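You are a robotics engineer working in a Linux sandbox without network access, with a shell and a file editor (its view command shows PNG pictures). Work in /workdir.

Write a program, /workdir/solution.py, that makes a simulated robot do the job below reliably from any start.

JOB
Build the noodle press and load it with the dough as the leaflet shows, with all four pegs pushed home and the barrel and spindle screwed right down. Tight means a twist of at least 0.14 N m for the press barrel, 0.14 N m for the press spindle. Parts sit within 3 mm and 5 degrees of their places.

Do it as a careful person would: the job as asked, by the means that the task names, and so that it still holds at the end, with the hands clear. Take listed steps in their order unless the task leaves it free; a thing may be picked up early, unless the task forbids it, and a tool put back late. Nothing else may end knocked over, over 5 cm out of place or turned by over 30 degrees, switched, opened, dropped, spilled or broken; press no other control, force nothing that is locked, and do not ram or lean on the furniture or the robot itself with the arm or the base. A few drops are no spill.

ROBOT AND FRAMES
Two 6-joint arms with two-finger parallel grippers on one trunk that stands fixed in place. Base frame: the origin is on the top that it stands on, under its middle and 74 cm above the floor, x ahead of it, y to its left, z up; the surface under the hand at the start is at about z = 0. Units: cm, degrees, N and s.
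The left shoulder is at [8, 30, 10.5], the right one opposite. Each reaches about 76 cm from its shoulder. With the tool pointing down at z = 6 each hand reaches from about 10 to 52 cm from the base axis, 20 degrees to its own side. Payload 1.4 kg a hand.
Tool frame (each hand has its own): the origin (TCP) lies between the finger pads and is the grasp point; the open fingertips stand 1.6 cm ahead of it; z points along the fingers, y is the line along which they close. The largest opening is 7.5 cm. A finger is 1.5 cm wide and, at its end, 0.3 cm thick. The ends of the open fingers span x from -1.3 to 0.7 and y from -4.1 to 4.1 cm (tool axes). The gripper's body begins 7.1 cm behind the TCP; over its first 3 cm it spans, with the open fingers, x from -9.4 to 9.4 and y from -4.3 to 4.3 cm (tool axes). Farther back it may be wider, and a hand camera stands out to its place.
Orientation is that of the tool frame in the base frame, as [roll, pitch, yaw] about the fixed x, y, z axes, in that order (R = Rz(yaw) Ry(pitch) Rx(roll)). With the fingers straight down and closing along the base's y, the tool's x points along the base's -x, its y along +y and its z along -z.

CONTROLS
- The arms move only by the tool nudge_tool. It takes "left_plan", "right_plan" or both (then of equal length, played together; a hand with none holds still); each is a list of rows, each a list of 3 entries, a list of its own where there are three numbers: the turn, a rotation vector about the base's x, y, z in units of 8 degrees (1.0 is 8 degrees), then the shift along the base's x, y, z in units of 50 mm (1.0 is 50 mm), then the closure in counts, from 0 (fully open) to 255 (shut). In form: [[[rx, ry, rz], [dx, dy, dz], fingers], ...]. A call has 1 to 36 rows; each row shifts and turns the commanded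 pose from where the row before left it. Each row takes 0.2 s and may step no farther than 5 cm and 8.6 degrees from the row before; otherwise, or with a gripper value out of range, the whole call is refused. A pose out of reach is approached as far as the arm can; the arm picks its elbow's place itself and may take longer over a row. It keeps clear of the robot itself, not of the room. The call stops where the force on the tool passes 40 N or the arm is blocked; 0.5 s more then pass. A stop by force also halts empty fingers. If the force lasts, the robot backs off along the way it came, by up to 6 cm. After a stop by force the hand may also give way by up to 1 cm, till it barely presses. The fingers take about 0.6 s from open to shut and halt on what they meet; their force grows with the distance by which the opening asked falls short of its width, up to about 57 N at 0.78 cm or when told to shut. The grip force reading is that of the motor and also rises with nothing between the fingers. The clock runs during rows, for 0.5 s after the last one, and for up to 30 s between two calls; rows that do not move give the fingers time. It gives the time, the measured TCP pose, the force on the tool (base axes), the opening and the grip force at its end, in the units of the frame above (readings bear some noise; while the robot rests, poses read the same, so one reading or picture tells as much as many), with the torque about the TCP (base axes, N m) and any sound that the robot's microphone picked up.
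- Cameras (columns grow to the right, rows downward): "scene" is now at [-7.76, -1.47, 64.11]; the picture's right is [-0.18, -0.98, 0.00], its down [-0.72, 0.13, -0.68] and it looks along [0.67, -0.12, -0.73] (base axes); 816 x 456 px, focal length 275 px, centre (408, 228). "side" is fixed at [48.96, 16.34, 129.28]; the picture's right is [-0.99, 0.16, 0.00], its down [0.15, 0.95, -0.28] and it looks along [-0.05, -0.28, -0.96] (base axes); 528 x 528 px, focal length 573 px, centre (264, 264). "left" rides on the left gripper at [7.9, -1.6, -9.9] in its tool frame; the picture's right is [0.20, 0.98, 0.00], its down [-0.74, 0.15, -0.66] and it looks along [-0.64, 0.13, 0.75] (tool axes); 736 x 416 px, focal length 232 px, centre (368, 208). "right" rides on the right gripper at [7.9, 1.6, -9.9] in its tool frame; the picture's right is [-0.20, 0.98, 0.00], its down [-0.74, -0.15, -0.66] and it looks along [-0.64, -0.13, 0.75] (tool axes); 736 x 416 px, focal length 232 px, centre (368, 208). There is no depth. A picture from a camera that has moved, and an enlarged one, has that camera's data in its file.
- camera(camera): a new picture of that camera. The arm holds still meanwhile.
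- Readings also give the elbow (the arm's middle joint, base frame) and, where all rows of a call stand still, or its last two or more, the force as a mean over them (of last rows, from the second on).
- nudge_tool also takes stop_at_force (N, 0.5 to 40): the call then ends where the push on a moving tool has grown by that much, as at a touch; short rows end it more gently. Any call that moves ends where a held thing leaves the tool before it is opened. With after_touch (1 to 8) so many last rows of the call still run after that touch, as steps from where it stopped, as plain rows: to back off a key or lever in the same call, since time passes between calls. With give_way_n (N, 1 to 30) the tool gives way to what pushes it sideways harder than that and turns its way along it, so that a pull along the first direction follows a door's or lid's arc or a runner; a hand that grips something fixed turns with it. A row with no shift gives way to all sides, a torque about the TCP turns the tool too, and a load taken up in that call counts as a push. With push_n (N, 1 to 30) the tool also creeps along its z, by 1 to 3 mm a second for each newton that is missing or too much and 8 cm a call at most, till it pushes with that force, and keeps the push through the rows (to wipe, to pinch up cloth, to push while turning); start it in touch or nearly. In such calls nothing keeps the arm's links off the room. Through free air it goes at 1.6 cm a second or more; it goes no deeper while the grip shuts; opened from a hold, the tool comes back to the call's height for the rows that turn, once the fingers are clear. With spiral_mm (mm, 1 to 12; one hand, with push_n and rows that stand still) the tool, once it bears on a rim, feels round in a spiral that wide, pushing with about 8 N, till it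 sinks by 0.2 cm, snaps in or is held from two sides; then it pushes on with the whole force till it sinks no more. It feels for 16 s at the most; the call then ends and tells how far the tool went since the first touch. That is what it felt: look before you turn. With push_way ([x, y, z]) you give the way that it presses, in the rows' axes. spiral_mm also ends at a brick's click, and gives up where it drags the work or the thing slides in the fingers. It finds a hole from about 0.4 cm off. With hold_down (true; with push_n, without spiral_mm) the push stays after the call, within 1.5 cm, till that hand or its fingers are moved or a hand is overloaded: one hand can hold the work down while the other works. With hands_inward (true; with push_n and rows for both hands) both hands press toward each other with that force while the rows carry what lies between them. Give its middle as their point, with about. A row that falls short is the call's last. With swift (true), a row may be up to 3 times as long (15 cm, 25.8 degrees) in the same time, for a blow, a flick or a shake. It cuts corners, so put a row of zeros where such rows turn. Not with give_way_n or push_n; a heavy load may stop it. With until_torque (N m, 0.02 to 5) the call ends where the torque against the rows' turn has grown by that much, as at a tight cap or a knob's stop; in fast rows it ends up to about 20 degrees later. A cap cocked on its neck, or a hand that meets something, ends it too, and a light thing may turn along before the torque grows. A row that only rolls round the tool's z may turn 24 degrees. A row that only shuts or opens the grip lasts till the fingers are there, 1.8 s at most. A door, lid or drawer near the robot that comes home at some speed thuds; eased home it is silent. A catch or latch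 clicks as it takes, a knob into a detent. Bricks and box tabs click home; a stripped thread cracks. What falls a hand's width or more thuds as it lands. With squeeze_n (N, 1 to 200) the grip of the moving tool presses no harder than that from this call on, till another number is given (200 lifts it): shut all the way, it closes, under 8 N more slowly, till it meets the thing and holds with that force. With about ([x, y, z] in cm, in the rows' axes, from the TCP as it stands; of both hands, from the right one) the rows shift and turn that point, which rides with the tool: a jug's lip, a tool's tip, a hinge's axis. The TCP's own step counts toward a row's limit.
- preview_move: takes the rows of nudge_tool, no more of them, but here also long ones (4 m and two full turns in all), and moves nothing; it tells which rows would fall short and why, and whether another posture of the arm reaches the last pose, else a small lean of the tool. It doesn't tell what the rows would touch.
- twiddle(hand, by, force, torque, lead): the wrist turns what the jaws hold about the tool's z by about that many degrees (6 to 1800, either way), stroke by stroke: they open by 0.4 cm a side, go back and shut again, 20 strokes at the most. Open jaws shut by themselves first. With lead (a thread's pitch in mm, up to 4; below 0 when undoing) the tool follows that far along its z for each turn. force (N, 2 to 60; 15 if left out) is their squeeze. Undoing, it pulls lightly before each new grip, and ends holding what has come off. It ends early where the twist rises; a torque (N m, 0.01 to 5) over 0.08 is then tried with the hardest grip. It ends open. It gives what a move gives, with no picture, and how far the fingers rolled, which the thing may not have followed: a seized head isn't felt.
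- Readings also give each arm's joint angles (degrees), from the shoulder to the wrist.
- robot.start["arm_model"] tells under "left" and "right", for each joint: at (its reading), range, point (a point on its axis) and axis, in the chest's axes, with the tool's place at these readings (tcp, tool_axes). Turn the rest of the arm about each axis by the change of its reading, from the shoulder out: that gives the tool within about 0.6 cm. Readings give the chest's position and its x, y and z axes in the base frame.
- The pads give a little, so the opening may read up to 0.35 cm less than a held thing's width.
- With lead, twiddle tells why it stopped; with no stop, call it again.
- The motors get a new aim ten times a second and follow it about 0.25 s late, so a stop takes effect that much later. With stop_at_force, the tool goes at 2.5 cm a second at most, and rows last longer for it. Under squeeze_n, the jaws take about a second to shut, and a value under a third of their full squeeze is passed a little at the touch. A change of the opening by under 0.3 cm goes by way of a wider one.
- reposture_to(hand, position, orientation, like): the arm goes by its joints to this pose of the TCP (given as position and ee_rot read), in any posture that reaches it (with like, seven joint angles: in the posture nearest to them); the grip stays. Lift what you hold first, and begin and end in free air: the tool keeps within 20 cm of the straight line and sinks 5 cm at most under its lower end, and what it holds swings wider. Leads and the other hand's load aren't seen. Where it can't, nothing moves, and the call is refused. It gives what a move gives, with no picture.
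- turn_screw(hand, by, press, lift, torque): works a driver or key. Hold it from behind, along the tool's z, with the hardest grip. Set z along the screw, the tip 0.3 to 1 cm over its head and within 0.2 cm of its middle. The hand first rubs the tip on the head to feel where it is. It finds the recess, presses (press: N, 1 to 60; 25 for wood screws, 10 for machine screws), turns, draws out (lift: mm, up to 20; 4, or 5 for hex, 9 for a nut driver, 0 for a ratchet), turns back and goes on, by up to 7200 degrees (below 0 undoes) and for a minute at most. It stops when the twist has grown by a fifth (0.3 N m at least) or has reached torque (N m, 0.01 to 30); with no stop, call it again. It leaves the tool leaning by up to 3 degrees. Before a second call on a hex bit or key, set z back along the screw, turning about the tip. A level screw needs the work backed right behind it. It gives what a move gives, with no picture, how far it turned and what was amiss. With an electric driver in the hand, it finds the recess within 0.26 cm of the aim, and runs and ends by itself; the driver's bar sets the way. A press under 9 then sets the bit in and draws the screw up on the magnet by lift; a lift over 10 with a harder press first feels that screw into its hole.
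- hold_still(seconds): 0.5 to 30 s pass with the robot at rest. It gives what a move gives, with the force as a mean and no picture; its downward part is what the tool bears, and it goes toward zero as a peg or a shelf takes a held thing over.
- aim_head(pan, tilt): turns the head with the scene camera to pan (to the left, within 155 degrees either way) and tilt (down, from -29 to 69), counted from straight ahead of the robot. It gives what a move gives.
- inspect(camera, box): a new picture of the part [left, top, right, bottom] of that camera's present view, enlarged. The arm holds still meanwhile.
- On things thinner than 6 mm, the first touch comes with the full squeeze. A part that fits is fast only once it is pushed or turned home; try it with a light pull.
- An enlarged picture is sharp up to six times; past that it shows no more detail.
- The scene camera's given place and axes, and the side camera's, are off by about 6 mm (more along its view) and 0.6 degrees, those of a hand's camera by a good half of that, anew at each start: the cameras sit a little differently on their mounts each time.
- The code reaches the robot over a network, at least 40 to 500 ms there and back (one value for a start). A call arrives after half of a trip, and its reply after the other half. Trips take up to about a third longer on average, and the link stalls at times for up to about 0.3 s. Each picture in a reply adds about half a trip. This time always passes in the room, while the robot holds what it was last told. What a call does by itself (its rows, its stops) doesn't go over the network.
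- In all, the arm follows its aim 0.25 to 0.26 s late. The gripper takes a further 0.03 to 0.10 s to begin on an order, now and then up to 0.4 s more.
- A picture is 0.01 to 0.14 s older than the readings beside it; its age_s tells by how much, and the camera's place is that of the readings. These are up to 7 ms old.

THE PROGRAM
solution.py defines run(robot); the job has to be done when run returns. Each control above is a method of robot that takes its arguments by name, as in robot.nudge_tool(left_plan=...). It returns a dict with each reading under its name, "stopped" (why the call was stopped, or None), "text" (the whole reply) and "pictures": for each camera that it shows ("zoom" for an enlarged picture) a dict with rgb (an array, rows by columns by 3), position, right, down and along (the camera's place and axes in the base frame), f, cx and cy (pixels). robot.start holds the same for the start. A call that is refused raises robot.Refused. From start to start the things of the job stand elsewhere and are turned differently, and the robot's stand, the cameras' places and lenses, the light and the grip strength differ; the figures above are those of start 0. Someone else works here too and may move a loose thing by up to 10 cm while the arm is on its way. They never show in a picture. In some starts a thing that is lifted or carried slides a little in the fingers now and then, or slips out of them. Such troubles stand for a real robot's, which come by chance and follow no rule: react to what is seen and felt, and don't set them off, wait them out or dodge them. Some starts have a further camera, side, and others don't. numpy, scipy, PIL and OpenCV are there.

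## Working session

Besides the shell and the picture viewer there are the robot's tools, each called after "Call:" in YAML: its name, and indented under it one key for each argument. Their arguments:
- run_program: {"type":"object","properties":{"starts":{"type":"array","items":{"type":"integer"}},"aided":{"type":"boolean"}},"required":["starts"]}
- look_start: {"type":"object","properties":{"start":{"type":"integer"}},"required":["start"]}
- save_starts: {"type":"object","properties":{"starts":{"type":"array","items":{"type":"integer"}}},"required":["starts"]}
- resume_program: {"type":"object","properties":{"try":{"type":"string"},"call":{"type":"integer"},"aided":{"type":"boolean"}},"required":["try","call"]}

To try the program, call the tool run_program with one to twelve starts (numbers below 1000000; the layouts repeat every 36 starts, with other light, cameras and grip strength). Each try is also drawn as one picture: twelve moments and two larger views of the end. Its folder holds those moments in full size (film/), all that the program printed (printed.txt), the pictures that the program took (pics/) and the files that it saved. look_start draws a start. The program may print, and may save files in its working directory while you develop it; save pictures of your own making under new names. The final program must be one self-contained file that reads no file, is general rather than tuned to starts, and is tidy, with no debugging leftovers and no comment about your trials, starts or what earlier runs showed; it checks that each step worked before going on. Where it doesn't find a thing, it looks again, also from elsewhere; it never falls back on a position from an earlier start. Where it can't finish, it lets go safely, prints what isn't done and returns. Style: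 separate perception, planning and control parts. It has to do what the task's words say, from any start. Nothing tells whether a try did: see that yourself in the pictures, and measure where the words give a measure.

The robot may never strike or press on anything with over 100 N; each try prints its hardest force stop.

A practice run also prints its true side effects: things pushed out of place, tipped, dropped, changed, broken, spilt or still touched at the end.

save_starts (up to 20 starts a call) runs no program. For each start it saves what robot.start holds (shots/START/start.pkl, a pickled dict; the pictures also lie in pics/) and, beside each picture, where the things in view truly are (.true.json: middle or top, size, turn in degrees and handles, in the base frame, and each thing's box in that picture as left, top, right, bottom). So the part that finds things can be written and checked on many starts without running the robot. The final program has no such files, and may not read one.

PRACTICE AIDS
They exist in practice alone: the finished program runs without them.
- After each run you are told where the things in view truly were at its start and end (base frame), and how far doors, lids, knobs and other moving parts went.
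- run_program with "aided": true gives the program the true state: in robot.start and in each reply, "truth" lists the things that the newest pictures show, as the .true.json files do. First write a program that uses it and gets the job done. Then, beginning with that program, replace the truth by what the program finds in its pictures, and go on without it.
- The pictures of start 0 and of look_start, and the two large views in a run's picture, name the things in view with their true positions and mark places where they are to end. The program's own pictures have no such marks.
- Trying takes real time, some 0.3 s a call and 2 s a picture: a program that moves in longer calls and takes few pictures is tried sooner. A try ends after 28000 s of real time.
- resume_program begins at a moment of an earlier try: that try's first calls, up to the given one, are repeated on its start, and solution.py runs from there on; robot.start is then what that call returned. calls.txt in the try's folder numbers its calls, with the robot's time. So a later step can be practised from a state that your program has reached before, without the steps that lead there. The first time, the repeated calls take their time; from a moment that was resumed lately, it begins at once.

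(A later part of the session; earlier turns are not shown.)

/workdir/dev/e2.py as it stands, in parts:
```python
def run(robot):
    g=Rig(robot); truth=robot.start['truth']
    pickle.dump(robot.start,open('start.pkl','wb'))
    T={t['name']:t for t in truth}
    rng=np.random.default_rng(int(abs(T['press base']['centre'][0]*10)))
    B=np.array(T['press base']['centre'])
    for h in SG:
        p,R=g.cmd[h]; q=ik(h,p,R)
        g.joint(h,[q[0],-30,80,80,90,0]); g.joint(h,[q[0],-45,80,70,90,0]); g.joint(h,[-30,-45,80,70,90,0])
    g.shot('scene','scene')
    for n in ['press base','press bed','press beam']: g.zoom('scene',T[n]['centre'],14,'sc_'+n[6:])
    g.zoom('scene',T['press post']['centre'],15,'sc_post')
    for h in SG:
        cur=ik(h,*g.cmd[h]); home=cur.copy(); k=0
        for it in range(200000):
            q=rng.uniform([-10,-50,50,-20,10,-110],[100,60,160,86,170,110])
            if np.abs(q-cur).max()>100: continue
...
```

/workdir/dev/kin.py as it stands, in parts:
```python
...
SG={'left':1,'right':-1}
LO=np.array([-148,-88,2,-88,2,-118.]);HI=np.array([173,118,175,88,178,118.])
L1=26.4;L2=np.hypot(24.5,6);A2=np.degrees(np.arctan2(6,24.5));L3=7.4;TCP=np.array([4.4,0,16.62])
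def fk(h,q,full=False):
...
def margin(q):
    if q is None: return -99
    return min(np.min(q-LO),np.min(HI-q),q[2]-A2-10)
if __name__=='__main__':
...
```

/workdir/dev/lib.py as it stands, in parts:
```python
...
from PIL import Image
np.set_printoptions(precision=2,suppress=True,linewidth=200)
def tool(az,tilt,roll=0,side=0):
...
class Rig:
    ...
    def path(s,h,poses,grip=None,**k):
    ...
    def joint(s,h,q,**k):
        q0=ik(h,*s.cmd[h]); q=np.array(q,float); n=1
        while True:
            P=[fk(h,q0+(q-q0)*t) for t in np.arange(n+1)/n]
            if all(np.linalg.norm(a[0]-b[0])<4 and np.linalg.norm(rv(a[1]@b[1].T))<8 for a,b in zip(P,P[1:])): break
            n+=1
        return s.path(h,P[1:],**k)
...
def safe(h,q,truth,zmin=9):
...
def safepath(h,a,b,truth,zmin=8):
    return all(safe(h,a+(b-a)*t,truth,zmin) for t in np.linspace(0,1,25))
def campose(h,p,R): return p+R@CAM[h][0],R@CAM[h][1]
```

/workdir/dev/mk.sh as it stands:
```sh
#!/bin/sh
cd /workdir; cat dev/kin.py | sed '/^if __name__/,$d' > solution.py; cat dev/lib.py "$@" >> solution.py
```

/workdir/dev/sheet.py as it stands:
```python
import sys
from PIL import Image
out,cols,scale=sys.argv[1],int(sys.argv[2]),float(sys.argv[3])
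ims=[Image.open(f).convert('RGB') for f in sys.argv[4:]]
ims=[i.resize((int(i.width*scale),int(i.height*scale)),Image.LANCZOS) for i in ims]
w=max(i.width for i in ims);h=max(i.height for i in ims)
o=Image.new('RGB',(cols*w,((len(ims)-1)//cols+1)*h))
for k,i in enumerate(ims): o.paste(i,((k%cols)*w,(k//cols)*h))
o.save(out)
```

Call:
run_program:
  starts: [12,14,18,6,5,2]
  aided: true

```text
start 12: the program ran to its end; ended at 38 s after 31 calls; force stops 0; side effects: none; picture: runs/006_start12/film.png
truly, at the start (base frame, cm): press base middle [44.9, 0.8, 1.6], turned -121.0 degrees; press post middle [50.9, 34.4, 13.3], turned -94.0 degrees; press post middle [50.3, 25.4, 13.3], turned -94.0 degrees; steel bowl middle [45.5, -27.8, 2.7], turned -94.0 degrees; press bed middle [41.1, 30.5, 1.8], turned -94.0 degrees; noodle die middle [34.9, -32.2, 1.3], turned -62.0 degrees; rice dough middle [38.8, -59.5, 1.4], turned -24.0 degrees; press plunger middle [24.2, -7.0, 2.4], turned 73.0 degrees; press beam middle [32.1, 31.1, 1.5], turned -94.0 degrees; press peg middle [27.9, -37.6, 1.4], turned 98.0 degrees; press peg middle [27.4, -45.5, 1.4], turned 32.0 degrees; press peg middle [22.2, -35.8, 1.4], turned -88.0 degrees; press peg middle [9.5, -45.7, 0.9], turned -166.0 degrees; press barrel middle [35.4, -42.0, 3.6], turned -47.0 degrees; press spindle middle [46.4, -46.1, 4.4], turned 164.0 degrees; fittings tray middle [35.6, -35.0, 1.6], turned -88.0 degrees
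truly, at the end (base frame, cm): press base middle [44.9, 0.8, 1.6], turned -121.0 degrees; press post middle [50.9, 34.4, 13.3], turned -94.0 degrees; press post middle [50.3, 25.4, 13.3], turned -94.0 degrees; steel bowl middle [45.5, -27.8, 2.7], turned -94.0 degrees; press bed middle [41.1, 30.5, 1.8], turned -94.0 degrees; noodle die middle [34.9, -32.2, 1.3], turned -62.0 degrees; rice dough middle [38.8, -59.5, 1.4], turned -24.0 degrees; press plunger middle [24.2, -7.0, 2.4], turned 73.0 degrees; press beam middle [32.1, 31.1, 1.5], turned -94.0 degrees; press peg middle [27.9, -37.6, 1.4], turned 98.0 degrees; press peg middle [27.4, -45.5, 1.4], turned 32.0 degrees; press peg middle [22.2, -35.8, 1.4], turned -88.0 degrees; press peg middle [9.5, -45.7, 0.9], turned -166.0 degrees; press barrel middle [35.4, -42.0, 3.6], turned -47.0 degrees; press spindle middle [46.4, -46.1, 4.4], turned 164.0 degrees; fittings tray middle [35.6, -35.0, 1.6], turned -88.0 degrees
 #13 t18 left p [15.19 22.36 35.95] dp [ -3.4  -14.91  -6.26] dr [-23.14  20.55 -49.26] dq [-128.7   -16.25   -2.6  -110.75   -8.1   199.1 ] F [-1.0, 0.0, 0.8] open 7.51 real 1.8
 #16 t21 left p [15.24 22.42 35.9 ] dp [ -3.35 -14.85  -6.31] dr [-23.21  20.48 -49.15] dq [-134.3   -16.15   -2.7  -110.25  -12.6   196.  ] F [-0.6, -0.8, -0.9] open 3.7 real 2.7
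 #18 t23 left p [15.28 22.44 35.92] dp [ -3.31 -14.83  -6.29] dr [-23.25  20.31 -48.96] dq [-135.    -16.15   -2.7  -110.25  -13.    195.7 ] F [0.1, -0.1, -0.7] open 0.0 real 1.9
 #23 t30 right p [ 16.34 -24.1   35.95] dp [-2.25 13.17 -6.26] dr [24.19 18.29 39.66] dq [-138.4   -16.25   -2.7  -110.65   -7.9   198.9 ] F [0.0, 0.3, 0.2] open 7.51 real 2.7
 #26 t33 right p [ 16.32 -24.14  35.89] dp [-2.27 13.13 -6.32] dr [24.24 18.35 39.36] dq [-138.5   -16.25   -2.7  -110.55   -7.8   199.  ] F [-0.6, 0.4, 0.3] open 3.7 real 1.9
 #28 t35 right p [ 16.32 -24.12  35.84] dp [-2.27 13.15 -6.37] dr [24.29 18.45 39.45] dq [-138.5   -16.35   -2.5  -110.55   -7.8   199.  ] F [0.0, -0.7, 0.3] open 0.0 real 1.6

start 14: the program ran to its end; ended at 45 s after 32 calls; force stops 0; side effects: none; picture: runs/006_start14/film.png
truly, at the start (base frame, cm): press base middle [35.6, -9.9, 1.6], turned 52.0 degrees; press post middle [47.9, 30.5, 13.3], turned -94.0 degrees; press post middle [47.3, 21.5, 13.3], turned -94.0 degrees; steel bowl middle [47.7, -30.3, 2.7], turned 8.0 degrees; press bed middle [38.1, 26.6, 1.8], turned -94.0 degrees; noodle die middle [13.1, -14.1, 0.8], turned 94.0 degrees; rice dough middle [41.1, -59.5, 1.4], turned 92.0 degrees; press plunger middle [18.5, -2.9, 2.4], turned 63.0 degrees; press beam middle [19.7, 10.8, 1.0], turned 164.0 degrees; press peg middle [28.7, -37.8, 1.4], turned -90.0 degrees; press peg middle [31.2, -46.4, 1.4], turned -156.0 degrees; press peg middle [11.5, -37.4, 0.9], turned 2.0 degrees; press peg middle [35.2, -59.9, 0.9], turned 123.0 degrees; press barrel middle [35.7, -37.5, 3.6], turned -90.0 degrees; press spindle middle [46.9, -51.5, 3.9], turned -24.0 degrees; frame tray middle [36.6,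 26.7, 1.4], turned -94.0 degrees
truly, at the end (base frame, cm): press base middle [35.6, -9.9, 1.6], turned 52.0 degrees; press post middle [47.9, 30.5, 13.3], turned -94.0 degrees; press post middle [47.3, 21.5, 13.3], turned -94.0 degrees; steel bowl middle [47.7, -30.3, 2.7], turned 8.0 degrees; press bed middle [38.1, 26.6, 1.8], turned -94.0 degrees; noodle die middle [13.1, -14.1, 0.8], turned 94.0 degrees; rice dough middle [41.1, -59.5, 1.4], turned 92.0 degrees; press plunger middle [18.5, -2.9, 2.4], turned 63.0 degrees; press beam middle [19.7, 10.8, 1.0], turned 164.0 degrees; press peg middle [28.7, -37.8, 1.4], turned -90.0 degrees; press peg middle [31.2, -46.4, 1.4], turned -156.0 degrees; press peg middle [11.5, -37.4, 0.9], turned 2.0 degrees; press peg middle [35.2, -59.9, 0.9], turned 123.0 degrees; press barrel middle [35.7, -37.5, 3.6], turned -90.0 degrees; press spindle middle [46.9, -51.5, 3.9], turned -24.0 degrees; frame tray middle [36.6, 26.7, 1.4], turned -94.0 degrees
 #14 t22 left p [16.2  24.06 35.7 ] dp [ -2.39 -13.21  -6.51] dr [-24.41  18.89 -39.51] dq [-133.    -16.45   -2.3  -110.55   -3.5   202.2 ] F [-0.3, -0.2, -0.1] open 7.5 real 2.9
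 #17 t25 left p [16.2  24.08 35.7 ] dp [ -2.39 -13.19  -6.51] dr [-24.54  18.9  -39.39] dq [-132.    -16.45   -2.3  -110.55   -2.6   203.  ] F [-0.2, 0.3, -0.9] open 3.7 real 1.8
 #19 t28 left p [16.23 24.09 35.68] dp [ -2.36 -13.18  -6.53] dr [-24.51  18.9  -39.21] dq [-132.    -16.45   -2.3  -110.55   -2.6   203.  ] F [0.3, -0.1, -0.2] open 0.0 real 2.5
 #24 t36 right p [  9.93 -41.32  35.66] dp [-8.66 -4.05 -6.55] dr [ 32.12  -8.72 -60.32] dq [-234.9   -16.45   -1.9  -110.85   -3.8   204.1 ] F [-0.5, 0.3, -0.9] open 7.5 real 1.4
 #27 t39 right p [  9.91 -41.33  35.66] dp [-8.68 -4.06 -6.55] dr [ 32.11  -8.77 -60.51] dq [-234.8   -16.45   -1.9  -110.85   -3.7   204.2 ] F [0.6, 0.2, 0.1] open 3.7 real 1.7
 #29 t42 right p [  9.88 -41.33  35.66] dp [-8.71 -4.06 -6.55] dr [ 32.32  -8.68 -60.68] dq [-235.3   -16.15   -2.1  -110.55   -4.    204.  ] F [-0.9, 0.1, -1.1] open 0.0 real 1.9

start 18: the program ran to its end; ended at 35 s after 32 calls; force stops 0; side effects: none; picture: runs/006_start18/film.png
truly, at the start (base frame, cm): press base middle [40.2, 3.6, 1.6], turned 176.0 degrees; press post middle [47.2, 37.3, 13.3], turned -104.0 degrees; press post middle [45.1, 28.6, 13.3], turned -104.0 degrees; steel bowl middle [41.7, -27.0, 2.7], turned -90.0 degrees; press bed middle [36.9, 35.2, 1.8], turned -104.0 degrees; noodle die middle [10.5, 10.5, 0.8], turned 122.0 degrees; rice dough middle [34.2, -53.4, 1.4], turned -120.0 degrees; press plunger middle [14.2, -8.5, 2.4], turned -179.0 degrees; press beam middle [28.2, 37.3, 1.5], turned -104.0 degrees; press peg middle [22.3, -35.4, 1.4], turned -156.0 degrees; press peg middle [25.2, -50.2, 0.9], turned 115.0 degrees; press peg middle [21.4, -40.8, 1.4], turned 46.0 degrees; press peg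 middle [13.3, -43.5, 0.9], turned 50.0 degrees; press barrel middle [29.1, -31.6, 3.6], turned 12.0 degrees; press spindle middle [40.7, -43.1, 4.4], turned -119.0 degrees; frame tray middle [35.5, 35.6, 1.4], turned -104.0 degrees
truly, at the end (base frame, cm): press base middle [40.2, 3.6, 1.6], turned 176.0 degrees; press post middle [47.2, 37.3, 13.3], turned -104.0 degrees; press post middle [45.1, 28.6, 13.3], turned -104.0 degrees; steel bowl middle [41.7, -27.0, 2.7], turned -90.0 degrees; press bed middle [36.9, 35.2, 1.8], turned -104.0 degrees; noodle die middle [10.5, 10.5, 0.8], turned 122.0 degrees; rice dough middle [34.2, -53.4, 1.4], turned -120.0 degrees; press plunger middle [14.2, -8.5, 2.4], turned -179.0 degrees; press beam middle [28.2, 37.3, 1.5], turned -104.0 degrees; press peg middle [22.3, -35.4, 1.4], turned -156.0 degrees; press peg middle [25.2, -50.2, 0.9], turned 115.0 degrees; press peg middle [21.4, -40.8, 1.4], turned 46.0 degrees; press peg middle [13.3, -43.5, 0.9], turned 50.0 degrees; press barrel middle [29.1, -31.6, 3.6], turned 12.0 degrees; press spindle middle [40.7, -43.1, 4.4], turned -119.0 degrees; fittings tray middle [32.2, -32.5, 1.6], turned -90.0 degrees
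 #14 t18 left p [16.03 23.97 35.69] dp [ -2.56 -13.3   -6.52] dr [-24.67  19.23 -39.74] dq [-126.8   -16.35   -2.6  -110.25    1.1   205.9 ] F [-0.3, 0.5, 1.1] open 7.5 real 1.3
 #17 t20 left p [16.15 23.97 35.61] dp [ -2.44 -13.3   -6.6 ] dr [-25.04  19.26 -39.2 ] dq [-127.4   -16.35   -2.2  -110.35    0.9   206.1 ] F [-0.1, 0.6, -0.5] open 3.7 real 1.6
 #19 t22 left p [16.14 23.99 35.6 ] dp [ -2.45 -13.28  -6.61] dr [-24.98  19.05 -39.22] dq [-127.    -16.55   -2.1  -110.55    1.3   206.3 ] F [-0.2, 0.1, 0.1] open 0.0 real 2.1
 #24 t28 right p [  9.31 -41.47  35.75] dp [-9.28 -4.2  -6.46] dr [ 31.41  -9.37 -63.33] dq [-228.4   -16.45   -2.1  -110.85    4.2  -150.8 ] F [-0.2, 0.2, -0.3] open 7.5 real 1.2
 #27 t30 right p [  9.3  -41.51  35.76] dp [-9.29 -4.24 -6.45] dr [ 31.41  -9.24 -63.13] dq [-234.1   -16.45   -2.1  -111.05   -0.7  -154.4 ] F [0.0, 0.4, -1.3] open 3.7 real 1.6
 #29 t33 right p [  9.29 -41.46  35.71] dp [-9.3  -4.19 -6.5 ] dr [ 31.52  -9.16 -63.12] dq [-234.3   -16.45   -2.1  -110.85   -0.8  -154.5 ] F [-0.2, -0.7, -0.8] open 0.0 real 1.6

start 6: the program ran to its end; ended at 42 s after 33 calls; force stops 0; side effects: none; picture: runs/006_start6/film.png
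truly, at the start (base frame, cm): press base middle [50.1, 1.9, 1.6], turned -5.0 degrees; press post middle [45.5, 32.7, 13.3], turned -99.0 degrees; press post middle [44.0, 23.9, 13.3], turned -99.0 degrees; steel bowl middle [46.7, -32.0, 2.7], turned -90.0 degrees; press bed middle [35.4, 29.9, 1.8], turned -99.0 degrees; noodle die middle [36.9, -21.4, 0.8], turned 58.0 degrees; rice dough middle [39.8, -56.9, 1.4], turned 19.0 degrees; press plunger middle [28.3, -11.4, 2.4], turned -138.0 degrees; press beam middle [18.5, 1.9, 1.0], turned -10.0 degrees; press peg middle [28.7, -37.8, 1.4], turned -90.0 degrees; press peg middle [25.0, -45.6, 1.4], turned -61.0 degrees; press peg middle [22.6, -31.9, 1.4], turned 88.0 degrees; press peg middle [14.0, -42.1, 0.9], turned 105.0 degrees; press barrel middle [34.6, -41.5, 3.6], turned -97.0 degrees; press spindle middle [41.6, -49.2, 4.4], turned -41.0 degrees; frame tray middle [33.9, 30.1, 1.4], turned -99.0 degrees
truly, at the end (base frame, cm): press base middle [50.1, 1.9, 1.6], turned -5.0 degrees; press post middle [45.5, 32.7, 13.3], turned -99.0 degrees; press post middle [44.0, 23.9, 13.3], turned -99.0 degrees; steel bowl middle [46.7, -32.0, 2.7], turned -90.0 degrees; press bed middle [35.4, 29.9, 1.8], turned -99.0 degrees; noodle die middle [36.9, -21.4, 0.8], turned 58.0 degrees; rice dough middle [39.8, -56.9, 1.4], turned 19.0 degrees; press plunger middle [28.3, -11.4, 2.4], turned -138.0 degrees; press beam middle [18.5, 1.9, 1.0], turned -10.0 degrees; press peg middle [28.7, -37.8, 1.4], turned -90.0 degrees; press peg middle [25.0, -45.6, 1.4], turned -61.0 degrees; press peg middle [22.6, -31.9, 1.4], turned 88.0 degrees; press peg middle [14.0, -42.1, 0.9], turned 105.0 degrees; press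 barrel middle [34.6, -41.5, 3.6], turned -97.0 degrees; press spindle middle [41.6, -49.2, 4.4], turned -41.0 degrees; frame tray middle [33.9, 30.1, 1.4], turned -99.0 degrees
 #15 t21 left p [18.07 27.56 35.06] dp [-0.52 -9.71 -7.15] dr [ 23.8   25.02 -61.54] dq [-130.6   -15.85   -1.   -110.75   -1.2   151.9 ] F [-0.3, -0.5, -0.5] open 7.49 real 1.2
 #18 t24 left p [18.05 27.51 35.01] dp [-0.54 -9.76 -7.2 ] dr [ 23.65  25.22 -61.8 ] dq [-131.3   -15.65   -1.   -110.55   -2.    151.5 ] F [0.1, -1.0, 0.4] open 3.71 real 1.9
 #20 t26 left p [18.06 27.53 35.01] dp [-0.53 -9.74 -7.2 ] dr [ 23.6   25.26 -61.6 ] dq [-131.4   -15.75   -1.   -110.65   -2.    151.6 ] F [-0.4, 0.2, 0.4] open 0.0 real 1.9
 #25 t34 right p [  9.28 -41.48  35.47] dp [-9.31 -4.21 -6.74] dr [ 32.04  -9.2  -63.67] dq [-228.5   -16.45   -1.7  -110.65    4.2   209.5 ] F [0.2, 1.4, 0.5] open 7.49 real 2.1
 #28 t36 right p [  9.32 -41.47  35.48] dp [-9.27 -4.2  -6.73] dr [ 32.05  -9.06 -63.47] dq [-228.7   -16.45   -1.7  -110.65    3.9   209.2 ] F [0.1, -0.6, -0.7] open 3.71 real 1.7
 #30 t39 right p [  9.34 -41.54  35.46] dp [-9.25 -4.27 -6.75] dr [ 32.25  -9.12 -63.65] dq [-227.5   -16.25   -1.7  -110.55    4.9   210.1 ] F [-0.5, 0.0, -0.2] open 0.0 real 1.5

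start 5: the program ran to its end; ended at 49 s after 32 calls; force stops 0; side effects: none; picture: runs/006_start5/film.png
truly, at the start (base frame, cm): press base middle [32.8, 12.5, 1.6], turned 124.0 degrees; press post middle [52.2, 52.2, 13.3], turned -96.0 degrees; press post middle [51.2, 43.3, 13.3], turned -96.0 degrees; steel bowl middle [46.7, -12.0, 2.7], turned -90.0 degrees; press bed middle [42.3, 48.8, 1.8], turned -96.0 degrees; noodle die middle [57.8, 18.2, 0.8], turned 78.0 degrees; rice dough middle [31.1, -34.5, 1.4], turned 87.0 degrees; press plunger middle [15.1, 6.8, 2.4], turned 98.0 degrees; press beam middle [33.3, 49.8, 1.5], turned -96.0 degrees; press peg middle [28.3, -12.6, 1.4], turned 167.0 degrees; press peg middle [28.7, -23.7, 1.4], turned 90.0 degrees; press peg middle [11.4, -12.3, 0.9], turned 77.0 degrees; press peg middle [23.8, -23.5, 1.4], turned -103.0 degrees; press barrel middle [35.7, -17.5, 3.6], turned -90.0 degrees; press spindle middle [42.3, -32.9, 3.9], turned -111.0 degrees; fittings tray middle [37.2, -17.5, 1.6], turned -90.0 degrees
truly, at the end (base frame, cm): press base middle [32.8, 12.5, 1.6], turned 124.0 degrees; press post middle [52.2, 52.2, 13.3], turned -96.0 degrees; press post middle [51.2, 43.3, 13.3], turned -96.0 degrees; steel bowl middle [46.7, -12.0, 2.7], turned -90.0 degrees; press bed middle [42.3, 48.8, 1.8], turned -96.0 degrees; noodle die middle [57.8, 18.2, 0.8], turned 78.0 degrees; rice dough middle [31.1, -34.5, 1.4], turned 87.0 degrees; press plunger middle [15.1, 6.8, 2.4], turned 98.0 degrees; press beam middle [33.3, 49.8, 1.5], turned -96.0 degrees; press peg middle [28.3, -12.6, 1.4], turned 167.0 degrees; press peg middle [28.7, -23.7, 1.4], turned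 90.0 degrees; press peg middle [11.4, -12.3, 0.9], turned 77.0 degrees; press peg middle [23.8, -23.5, 1.4], turned -103.0 degrees; press barrel middle [35.7, -17.5, 3.6], turned -90.0 degrees; press spindle middle [42.3, -32.9, 3.9], turned -111.0 degrees; fittings tray middle [37.2, -17.5, 1.6], turned -90.0 degrees
 #14 t23 left p [17.67 27.42 35.72] dp [-0.92 -9.85 -6.49] dr [ 23.2   22.93 -61.84] dq [-131.7   -16.45   -2.1  -110.75   -3.1   151.9 ] F [0.3, 0.1, 0.3] open 7.5 real 2.5
 #17 t27 left p [17.68 27.48 35.67] dp [-0.91 -9.79 -6.54] dr [ 23.13  22.98 -61.55] dq [-132.4   -16.45   -2.   -110.85   -3.4   151.6 ] F [0.2, 0.8, 0.2] open 3.7 real 1.7
 #19 t30 left p [17.64 27.48 35.65] dp [-0.95 -9.79 -6.56] dr [ 23.11  22.99 -61.45] dq [-132.5   -16.45   -2.   -110.85   -3.4   151.6 ] F [0.0, -0.2, -0.4] open 0.0 real 2.1
 #24 t38 right p [ 16.22 -24.08  35.98] dp [-2.37 13.19 -6.23] dr [24.49 18.31 39.61] dq [-134.4   -16.35   -2.8  -110.65   -4.6   201.5 ] F [-0.4, -0.5, 0.2] open 7.5 real 1.5
 #27 t42 right p [ 16.31 -24.14  35.9 ] dp [-2.28 13.13 -6.31] dr [24.6  18.57 39.29] dq [-140.2   -16.05   -2.8  -110.25   -9.3   198.3 ] F [-0.7, 0.2, -0.5] open 3.7 real 1.9
 #29 t45 right p [ 16.37 -24.17  35.8 ] dp [-2.22 13.1  -6.41] dr [24.64 18.5  39.  ] dq [-140.2   -16.15   -2.6  -110.25   -9.1   198.5 ] F [0.2, -0.6, 1.0] open 0.0 real 2.1

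start 2: the program ran to its end; ended at 37 s after 31 calls; force stops 0; side effects: none; picture: runs/006_start2/film.png
truly, at the start (base frame, cm): press base middle [38.5, -13.6, 1.6], turned -93.0 degrees; press post middle [48.6, 24.2, 13.3], turned -91.0 degrees; press post middle [48.5, 15.2, 13.3], turned -91.0 degrees; steel bowl middle [47.7, -39.9, 2.7], turned 93.0 degrees; press bed middle [53.5, -3.7, 1.3], turned -111.0 degrees; noodle die middle [24.7, -18.6, 0.8], turned 81.0 degrees; rice dough middle [35.7, -56.0, 1.9], turned -90.0 degrees; press plunger middle [20.1, -27.3, 2.4], turned -151.0 degrees; press beam middle [33.6, 19.1, 1.5], turned -46.0 degrees; press peg middle [28.7, -47.8, 1.4], turned -90.0 degrees; press peg middle [32.0, -67.1, 0.9], turned 41.0 degrees; press peg middle [18.3, -53.2, 0.9], turned 116.0 degrees; press peg middle [2.8, -50.1, 0.9], turned -172.0 degrees; press barrel middle [37.4, -49.9, 3.6], turned 71.0 degrees; press spindle middle [40.6, -66.2, 3.9], turned 36.0 degrees; frame tray middle [37.5, 19.8, 1.4], turned -91.0 degrees
truly, at the end (base frame, cm): press base middle [38.5, -13.6, 1.6], turned -93.0 degrees; press post middle [48.6, 24.2, 13.3], turned -91.0 degrees; press post middle [48.5, 15.2, 13.3], turned -91.0 degrees; steel bowl middle [47.7, -39.9, 2.7], turned 93.0 degrees; press bed middle [53.5, -3.7, 1.3], turned -111.0 degrees; noodle die middle [24.7, -18.6, 0.8], turned 81.0 degrees; rice dough middle [35.7, -56.0, 1.9], turned -90.0 degrees; press plunger middle [20.1, -27.3, 2.4], turned -151.0 degrees; press beam middle [33.6, 19.1, 1.5], turned -46.0 degrees; press peg middle [28.7, -47.8, 1.4], turned -90.0 degrees; press peg middle [32.0, -67.1, 0.9],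 turned 41.0 degrees; press peg middle [18.3, -53.2, 0.9], turned 116.0 degrees; press peg middle [2.8, -50.1, 0.9], turned -172.0 degrees; press barrel middle [37.4, -49.9, 3.6], turned 71.0 degrees; press spindle middle [40.6, -66.2, 3.9], turned 36.0 degrees; frame tray middle [37.5, 19.8, 1.4], turned -91.0 degrees
 #13 t18 left p [16.23 24.06 35.79] dp [ -2.36 -13.21  -6.42] dr [-24.45  18.74 -39.61] dq [-136.4   -16.35   -2.5  -110.45   -6.3   200.2 ] F [-0.8, -0.2, 0.0] open 7.5 real 1.3
 #16 t20 left p [16.29 24.09 35.7 ] dp [ -2.3  -13.18  -6.51] dr [-24.55  18.87 -39.3 ] dq [-135.5   -16.35   -2.2  -110.65   -5.5   200.9 ] F [0.4, -0.2, 0.1] open 3.69 real 1.9
 #18 t23 left p [16.28 24.07 35.7 ] dp [ -2.31 -13.2   -6.51] dr [-24.53  18.92 -39.49] dq [-135.4   -16.35   -2.2  -110.65   -5.5   200.9 ] F [-0.1, 0.5, -0.1] open 0.0 real 1.8
 #23 t30 right p [  5.65 -42.21  36.1 ] dp [-12.94  -4.94  -6.11] dr [  3.33  30.34 -41.41] dq [-226.8   -16.35   -2.3  -111.75    5.2  -201.6 ] F [-0.2, 0.6, 0.1] open 7.5 real 1.2
 #26 t32 right p [  5.7  -42.22  36.1 ] dp [-12.89  -4.95  -6.11] dr [  3.13  30.46 -40.8 ] dq [-227.9   -16.35   -2.3  -111.85    4.   -202.6 ] F [0.1, -1.3, -0.3] open 3.69 real 1.8
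 #28 t35 right p [  5.63 -42.17  36.07] dp [-12.96  -4.9   -6.14] dr [  3.42  30.5  -41.2 ] dq [-228.3   -16.35   -2.4  -111.65    3.9  -202.5 ] F [-0.5, 0.6, 0.0] open 0.0 real 1.6
```

```bash
cd /workdir/runs; ls -l --time-style=full-iso 006*/scene.png 006*/printed.txt; cut -c1-190 006_start12/printed.txt | head -24
```

```text
-rw-r--r-- 1 agent agent   1066 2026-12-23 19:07:18.336079146 +0000 006_start12/printed.txt
-rw-r--r-- 1 agent agent 509631 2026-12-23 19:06:30.318988652 +0000 006_start12/scene.png
-rw-r--r-- 1 agent agent   1076 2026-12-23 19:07:16.358990594 +0000 006_start14/printed.txt
-rw-r--r-- 1 agent agent 511773 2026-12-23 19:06:29.586988622 +0000 006_start14/scene.png
-rw-r--r-- 1 agent agent   1075 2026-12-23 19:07:43.316995773 +0000 006_start18/printed.txt
-rw-r--r-- 1 agent agent 486590 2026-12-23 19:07:03.790990064 +0000 006_start18/scene.png
-rw-r--r-- 1 agent agent   1085 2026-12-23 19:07:09.358990299 +0000 006_start2/printed.txt
-rw-r--r-- 1 agent agent 523973 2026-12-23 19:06:27.210988521 +0000 006_start2/scene.png
-rw-r--r-- 1 agent agent   1054 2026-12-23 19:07:18.918990702 +0000 006_start5/printed.txt
-rw-r--r-- 1 agent agent 492619 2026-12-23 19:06:29.774988629 +0000 006_start5/scene.png
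-rw-r--r-- 1 agent agent   1069 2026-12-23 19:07:46.374991860 +0000 006_start6/printed.txt
-rw-r--r-- 1 agent agent 463795 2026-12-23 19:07:04.098990077 +0000 006_start6/scene.png
 #13 t18 left p [15.19 22.36 35.95] dp [ -3.4  -14.91  -6.26] dr [-23.14  20.55 -49.26] dq [-128.7   -16.25   -2.6  -110.75   -8.1   199.1 ] F [-1.0, 0.0, 0.8] open 7.51 real 1.8
 #16 t21 left p [15.24 22.42 35.9 ] dp [ -3.35 -14.85  -6.31] dr [-23.21  20.48 -49.15] dq [-134.3   -16.15   -2.7  -110.25  -12.6   196.  ] F [-0.6, -0.8, -0.9] open 3.7 real 2.7
 #18 t23 left p [15.28 22.44 35.92] dp [ -3.31 -14.83  -6.29] dr [-23.25  20.31 -48.96] dq [-135.    -16.15   -2.7  -110.25  -13.    195.7 ] F [0.1, -0.1, -0.7] open 0.0 real 1.9
 #23 t30 right p [ 16.34 -24.1   35.95] dp [-2.25 13.17 -6.26] dr [24.19 18.29 39.66] dq [-138.4   -16.25   -2.7  -110.65   -7.9   198.9 ] F [0.0, 0.3, 0.2] open 7.51 real 2.7
 #26 t33 right p [ 16.32 -24.14  35.89] dp [-2.27 13.13 -6.32] dr [24.24 18.35 39.36] dq [-138.5   -16.25   -2.7  -110.55   -7.8   199.  ] F [-0.6, 0.4, 0.3] open 3.7 real 1.9
 #28 t35 right p [ 16.32 -24.12  35.84] dp [-2.27 13.15 -6.37] dr [24.29 18.45 39.45] dq [-138.5   -16.35   -2.5  -110.55   -7.8   199.  ] F [0.0, -0.7, 0.3] open 0.0 real 1.6
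```

```bash
cd /workdir; python3 - <<'E'
s=open('/workdir/dev/kin.py').read()
s=s.replace("    return min(np.min(q-LO),np.min(HI-q),q[2]-A2-10)","    r=2+L1*np.sin(q[1]*D)+L2*np.sin((q[1]+q[2]-A2)*D)+L3*np.sin((q[1]+q[2]+q[3])*D)\n    return min(np.min(q-LO),np.min(HI-q),q[2]-A2-10,(r-9)*2)")
open('/workdir/dev/kin.py','w').write(s)
s=open('/workdir/dev/lib.py').read()
s=s.replace("np.set_printoptions","_LOG=[]\ndef print(*a):\n    if not _LOG: _LOG.append(open('log.txt','w'))\n    _LOG[0].write(' '.join(str(x) for x in a)+'\\n'); _LOG[0].flush()\nnp.set_printoptions",1)
open('/workdir/dev/lib.py','w').write(s)
s=open('/workdir/dev/e2.py').read()
s=s.replace("g.joint(h,[q[0],-30,80,80,90,0]); g.joint(h,[q[0],-45,80,70,90,0]); g.joint(h,[-30,-45,80,70,90,0])","g.joint(h,[q[0],-28,82,80,90,0]); g.joint(h,[q[0],-28,75,70,90,0]); g.joint(h,[-30,-28,75,70,90,0])")
open('/workdir/dev/e2.py','w').write(s)
E
dev/mk.sh dev/e2.py; python3 - <<'E'
import sys,builtins; sys.path.insert(0,'/workdir')
from solution import *
print=builtins.print
for st in (12,14,18,5):
  s=pickle.load(open('shots/%d/start.pkl'%st,'rb')); import json
  truth=json.load(open('shots/%d/pics/000_scene.true.json'%st))['things']
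  B=np.array(truth[0]['centre']); rng=np.random.default_rng(0)
  for h in SG:
    cur=np.array([-30,-28,75,70,90,0.]); print(fk(h,cur)[0],safe(h,cur,truth),margin(cur))
    n=[0,0,0]
    for it in range(10000):
        q=rng.uniform([-10,-50,50,-20,10,-110],[100,60,160,86,170,110])
        p,R=fk(h,q); c,C=campose(h,p,R); v=C.T@(B-c)
        if not(15<v[2]<42) or abs(v[0]/v[2])>0.75 or not(-0.65<v[1]/v[2]<-0.15) or c[2]<14: continue
        n[0]+=1
        if safe(h,q,truth):
            n[1]+=1; n[2]+=safepath(h,cur,q,truth)
    print(st,h,n)
E
rm -rf runs/005* runs/006*
```

```text
[25.78 41.42 40.08] False 2.0511491014821814
12 left [243, 143, 0]
[ 25.78 -41.42  40.08] False 2.0511491014821814
12 right [258, 182, 0]
[25.78 41.42 40.08] False 2.0511491014821814
14 left [242, 136, 0]
[ 25.78 -41.42  40.08] False 2.0511491014821814
14 right [192, 108, 0]
[25.78 41.42 40.08] False 2.0511491014821814
18 left [234, 120, 0]
[ 25.78 -41.42  40.08] False 2.0511491014821814
18 right [266, 188, 0]
[25.78 41.42 40.08] False 2.0511491014821814
5 left [171, 68, 0]
[ 25.78 -41.42  40.08] False 2.0511491014821814
5 right [228, 145, 0]
```

```bash
cd /workdir; sed -i 's/-28,82,80,90,0/-18,85,80,90,0/; s/-28,75,70,90,0/-20,78,72,90,0/g' dev/e2.py; dev/mk.sh dev/e2.py; python3 - <<'E'
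import sys,builtins; sys.path.insert(0,'/workdir')
from solution import *
print=builtins.print
for st in (12,14,18,5):
  s=pickle.load(open('shots/%d/start.pkl'%st,'rb')); import json
  truth=json.load(open('shots/%d/pics/000_scene.true.json'%st))['things']
  B=np.array(truth[0]['centre']); rng=np.random.default_rng(0)
  for h in SG:
    cur=np.array([-30,-20,78,72,90,0.]); print(fk(h,cur)[0],safe(h,cur,truth),margin(cur))
    n=[0,0,0]
    for it in range(10000):
        q=rng.uniform([-10,-50,50,-20,10,-110],[100,60,160,86,170,110])
        p,R=fk(h,q); c,C=campose(h,p,R); v=C.T@(B-c)
        if not(15<v[2]<42) or abs(v[0]/v[2])>0.75 or not(-0.65<v[1]/v[2]<-0.15) or c[2]<14: continue
        n[0]+=1
        if safe(h,q,truth):
            n[1]+=1; n[2]+=safepath(h,cur,q,truth)
    print(st,h,n)
E
```

```text
[28.64 43.07 34.57] True 14.47411973143199
12 left [243, 143, 113]
[ 28.64 -43.07  34.57] True 14.47411973143199
12 right [258, 182, 181]
[28.64 43.07 34.57] True 14.47411973143199
14 left [242, 136, 86]
[ 28.64 -43.07  34.57] True 14.47411973143199
14 right [192, 108, 107]
[28.64 43.07 34.57] True 14.47411973143199
18 left [234, 120, 61]
[ 28.64 -43.07  34.57] True 14.47411973143199
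18 right [266, 188, 187]
[28.64 43.07 34.57] True 14.47411973143199
5 left [171, 68, 67]
[ 28.64 -43.07  34.57] True 14.47411973143199
5 right [228, 145, 145]
```

Call:
run_program:
  starts: [12,14,18,5]
  aided: true

```text
start 12: the program ran to its end; ended at 174 s after 111 calls; force stops 0; side effects: none; picture: runs/007_start12/film.png
truly, at the start (base frame, cm): press base middle [44.9, 0.8, 1.6], turned -121.0 degrees; press post middle [50.9, 34.4, 13.3], turned -94.0 degrees; press post middle [50.3, 25.4, 13.3], turned -94.0 degrees; steel bowl middle [45.5, -27.8, 2.7], turned -94.0 degrees; press bed middle [41.1, 30.5, 1.8], turned -94.0 degrees; noodle die middle [34.9, -32.2, 1.3], turned -62.0 degrees; rice dough middle [38.8, -59.5, 1.4], turned -24.0 degrees; press plunger middle [24.2, -7.0, 2.4], turned 73.0 degrees; press beam middle [32.1, 31.1, 1.5], turned -94.0 degrees; press peg middle [27.9, -37.6, 1.4], turned 98.0 degrees; press peg middle [27.4, -45.5, 1.4], turned 32.0 degrees; press peg middle [22.2, -35.8, 1.4], turned -88.0 degrees; press peg middle [9.5, -45.7, 0.9], turned -166.0 degrees; press barrel middle [35.4, -42.0, 3.6], turned -47.0 degrees; press spindle middle [46.4, -46.1, 4.4], turned 164.0 degrees; fittings tray middle [35.6, -35.0, 1.6], turned -88.0 degrees
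truly, at the end (base frame, cm): press base middle [44.9, 0.8, 1.6], turned -121.0 degrees; press post middle [50.9, 34.4, 13.3], turned -94.0 degrees; press post middle [50.3, 25.4, 13.3], turned -94.0 degrees; steel bowl middle [45.5, -27.8, 2.7], turned -94.0 degrees; press bed middle [41.1, 30.5, 1.8], turned -94.0 degrees; noodle die middle [34.9, -32.2, 1.3], turned -62.0 degrees; rice dough middle [38.8, -59.5, 1.4], turned -24.0 degrees; press plunger middle [24.2, -7.0, 2.4], turned 73.0 degrees; press beam middle [32.1, 31.1, 1.5], turned -94.0 degrees; press peg middle [27.9, -37.6, 1.4], turned 98.0 degrees; press peg middle [27.4, -45.5, 1.4], turned 32.0 degrees; press peg middle [22.2, -35.8, 1.4], turned -88.0 degrees; press barrel middle [35.4, -42.0, 3.6], turned -47.0 degrees; press spindle middle [46.4, -46.1, 4.4], turned 164.0 degrees; fittings tray middle [35.6, -35.0, 1.6], turned -88.0 degrees; frame tray middle [39.6, 30.6, 1.4], turned -94.0 degrees

start 14: the program ran to its end; ended at 182 s after 111 calls; force stops 0; side effects: none; picture: runs/007_start14/film.png
truly, at the start (base frame, cm): press base middle [35.6, -9.9, 1.6], turned 52.0 degrees; press post middle [47.9, 30.5, 13.3], turned -94.0 degrees; press post middle [47.3, 21.5, 13.3], turned -94.0 degrees; steel bowl middle [47.7, -30.3, 2.7], turned 8.0 degrees; press bed middle [38.1, 26.6, 1.8], turned -94.0 degrees; noodle die middle [13.1, -14.1, 0.8], turned 94.0 degrees; rice dough middle [41.1, -59.5, 1.4], turned 92.0 degrees; press plunger middle [18.5, -2.9, 2.4], turned 63.0 degrees; press beam middle [19.7, 10.8, 1.0], turned 164.0 degrees; press peg middle [28.7, -37.8, 1.4], turned -90.0 degrees; press peg middle [31.2, -46.4, 1.4],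 turned -156.0 degrees; press peg middle [11.5, -37.4, 0.9], turned 2.0 degrees; press peg middle [35.2, -59.9, 0.9], turned 123.0 degrees; press barrel middle [35.7, -37.5, 3.6], turned -90.0 degrees; press spindle middle [46.9, -51.5, 3.9], turned -24.0 degrees; frame tray middle [36.6, 26.7, 1.4], turned -94.0 degrees
truly, at the end (base frame, cm): press base middle [35.6, -9.9, 1.6], turned 52.0 degrees; press post middle [47.9, 30.5, 13.3], turned -94.0 degrees; press post middle [47.3, 21.5, 13.3], turned -94.0 degrees; steel bowl middle [47.7, -30.3, 2.7], turned 8.0 degrees; press bed middle [38.1, 26.6, 1.8], turned -94.0 degrees; noodle die middle [13.1, -14.1, 0.8], turned 94.0 degrees; rice dough middle [41.1, -59.5, 1.4], turned 92.0 degrees; press plunger middle [18.5, -2.9, 2.4], turned 63.0 degrees; press beam middle [19.7, 10.8, 1.0], turned 164.0 degrees; press peg middle [28.7, -37.8, 1.4], turned -90.0 degrees; press peg middle [31.2, -46.4, 1.4], turned -156.0 degrees; press peg middle [11.5, -37.4, 0.9], turned 2.0 degrees; press peg middle [35.2, -59.9, 0.9], turned 123.0 degrees; press barrel middle [35.7, -37.5, 3.6], turned -90.0 degrees; press spindle middle [46.9, -51.5, 3.9], turned -24.0 degrees; fittings tray middle [37.2, -37.5, 1.6], turned -90.0 degrees

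start 18: the program ran to its end; ended at 139 s after 111 calls; force stops 0; side effects: none; picture: runs/007_start18/film.png
truly, at the start (base frame, cm): press base middle [40.2, 3.6, 1.6], turned 176.0 degrees; press post middle [47.2, 37.3, 13.3], turned -104.0 degrees; press post middle [45.1, 28.6, 13.3], turned -104.0 degrees; steel bowl middle [41.7, -27.0, 2.7], turned -90.0 degrees; press bed middle [36.9, 35.2, 1.8], turned -104.0 degrees; noodle die middle [10.5, 10.5, 0.8], turned 122.0 degrees; rice dough middle [34.2, -53.4, 1.4], turned -120.0 degrees; press plunger middle [14.2, -8.5, 2.4], turned -179.0 degrees; press beam middle [28.2, 37.3, 1.5], turned -104.0 degrees; press peg middle [22.3, -35.4, 1.4], turned -156.0 degrees; press peg middle [25.2, -50.2, 0.9], turned 115.0 degrees; press peg middle [21.4, -40.8, 1.4], turned 46.0 degrees; press peg middle [13.3, -43.5, 0.9], turned 50.0 degrees; press barrel middle [29.1, -31.6, 3.6], turned 12.0 degrees; press spindle middle [40.7, -43.1, 4.4], turned -119.0 degrees; frame tray middle [35.5, 35.6, 1.4], turned -104.0 degrees
truly, at the end (base frame, cm): press base middle [40.2, 3.6, 1.6], turned 176.0 degrees; press post middle [47.2, 37.3, 13.3], turned -104.0 degrees; press post middle [45.1, 28.6, 13.3], turned -104.0 degrees; steel bowl middle [41.7, -27.0, 2.7], turned -90.0 degrees; press bed middle [36.9, 35.2, 1.8], turned -104.0 degrees; noodle die middle [10.5, 10.5, 0.8], turned 122.0 degrees; rice dough middle [34.2, -53.4, 1.4], turned -120.0 degrees; press plunger middle [14.2, -8.5, 2.4], turned -179.0 degrees; press beam middle [28.2, 37.3, 1.5], turned -104.0 degrees; press peg middle [22.3, -35.4, 1.4], turned -156.0 degrees; press peg middle [25.2,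 -50.2, 0.9], turned 115.0 degrees; press peg middle [21.4, -40.8, 1.4], turned 46.0 degrees; press peg middle [13.3, -43.5, 0.9], turned 50.0 degrees; press barrel middle [29.1, -31.6, 3.6], turned 12.0 degrees; press spindle middle [40.7, -43.1, 4.4], turned -119.0 degrees; fittings tray middle [32.2, -32.5, 1.6], turned -90.0 degrees

start 5: the program ran to its end; ended at 197 s after 111 calls; force stops 0; side effects: none; picture: runs/007_start5/film.png
truly, at the start (base frame, cm): press base middle [32.8, 12.5, 1.6], turned 124.0 degrees; press post middle [52.2, 52.2, 13.3], turned -96.0 degrees; press post middle [51.2, 43.3, 13.3], turned -96.0 degrees; steel bowl middle [46.7, -12.0, 2.7], turned -90.0 degrees; press bed middle [42.3, 48.8, 1.8], turned -96.0 degrees; noodle die middle [57.8, 18.2, 0.8], turned 78.0 degrees; rice dough middle [31.1, -34.5, 1.4], turned 87.0 degrees; press plunger middle [15.1, 6.8, 2.4], turned 98.0 degrees; press beam middle [33.3, 49.8, 1.5], turned -96.0 degrees; press peg middle [28.3, -12.6, 1.4], turned 167.0 degrees; press peg middle [28.7, -23.7, 1.4], turned 90.0 degrees; press peg middle [11.4, -12.3, 0.9], turned 77.0 degrees; press peg middle [23.8, -23.5, 1.4], turned -103.0 degrees; press barrel middle [35.7, -17.5, 3.6], turned -90.0 degrees; press spindle middle [42.3, -32.9, 3.9], turned -111.0 degrees; fittings tray middle [37.2, -17.5, 1.6], turned -90.0 degrees
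truly, at the end (base frame, cm): press base middle [32.8, 12.5, 1.6], turned 124.0 degrees; press post middle [52.2, 52.2, 13.3], turned -96.0 degrees; press post middle [51.2, 43.3, 13.3], turned -96.0 degrees; steel bowl middle [46.7, -12.0, 2.7], turned -90.0 degrees; press bed middle [42.3, 48.8, 1.8], turned -96.0 degrees; noodle die middle [57.8, 18.2, 0.8], turned 78.0 degrees; rice dough middle [31.1, -34.5, 1.4], turned 87.0 degrees; press plunger middle [15.1, 6.8, 2.4], turned 98.0 degrees; press beam middle [33.3, 49.8, 1.5], turned -96.0 degrees; press peg middle [28.3, -12.6, 1.4], turned 167.0 degrees; press peg middle [28.7, -23.7, 1.4], turned 90.0 degrees; press peg middle [11.4, -12.3, 0.9], turned 77.0 degrees; press peg middle [23.8, -23.5, 1.4], turned -103.0 degrees; press barrel middle [35.7, -17.5, 3.6], turned -90.0 degrees; press spindle middle [42.3, -32.9, 3.9], turned -111.0 degrees; frame tray middle [40.8, 48.9, 1.4], turned -96.0 degrees
```

```bash
cd /workdir/runs; ls; cut -c1-170 007_start12/log.txt | head -8; cd 007_start12; python3 ../../dev/sheet.py ../../pics/a.png 2 1 left_00.png left_05.png right_03.png right_fingw255.png right_fing0.png right_fing255.png
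```

```text
001_start0
004_start0
007_start12
007_start14
007_start18
007_start5
 #13 t15 left p [33.83 13.47 18.07] dp [0.06 0.08 0.3 ] dr [ 0.25 -0.08  0.44] dq [ 0.03 -0.09 -0.76  0.7   0.52  0.32] F [-0.4, 1.0, -0.4] open 7.51 real 1.9
 #15 t18 left p [19.27  3.88 20.18] dp [-0.15  0.14  0.04] dr [-0.02  0.14 -0.25] dq [ 0.19 -0.41  0.28  0.09 -0.16 -0.11] F [-1.1, 0.0, -0.1] open 7.51 real 1.2
 #17 t21 left p [17.66  7.57 17.21] dp [-0.06  0.01  0.17] dr [0.06 0.1  0.34] dq [ 0.31  0.33 -0.69  0.75  0.4   0.61] F [-0.5, -0.3, 0.9] open 7.51 real 1.7
 #19 t25 left p [24.06  6.06 15.82] dp [-0.05  0.07 -0.05] dr [ 0.49 -0.33 -0.08] dq [ 0.2  -0.24 -0.02  0.39  0.35 -0.41] F [-1.5, 0.5, -0.8] open 7.51 real 1.1
 #21 t28 left p [25.58  1.02 24.23] dp [-0.01  0.13 -0.03] dr [-0.37  0.26  0.54] dq [-0.23 -0.38  0.49 -0.14 -0.3   0.47] F [-1.0, 2.6, -2.4] open 7.51 real 1.5
 #23 t31 left p [37.33 11.84 14.31] dp [-0.12 -0.26  0.01] dr [0.03 0.21 0.12] dq [ 0.54  0.34 -0.46  0.52  0.5   0.57] F [0.6, -2.2, 0.5] open 7.51 real 1.1
 #25 t34 left p [37.9   2.79 13.43] dp [-0.1   0.12  0.04] dr [-0.07  0.24 -0.11] dq [-0.02 -0.59  0.82 -0.35 -0.28 -0.24] F [-1.8, 2.6, -1.2] open 7.51 real 1.7
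 #27 t38 left p [23.75 17.72 19.29] dp [ 0.05  0.1  -0.04] dr [ 0.63 -0.2  -0.32] dq [ 0.22  0.32 -0.37  0.2   0.61 -0.25] F [0.1, -0.5, 0.7] open 7.51 real 1.1
```

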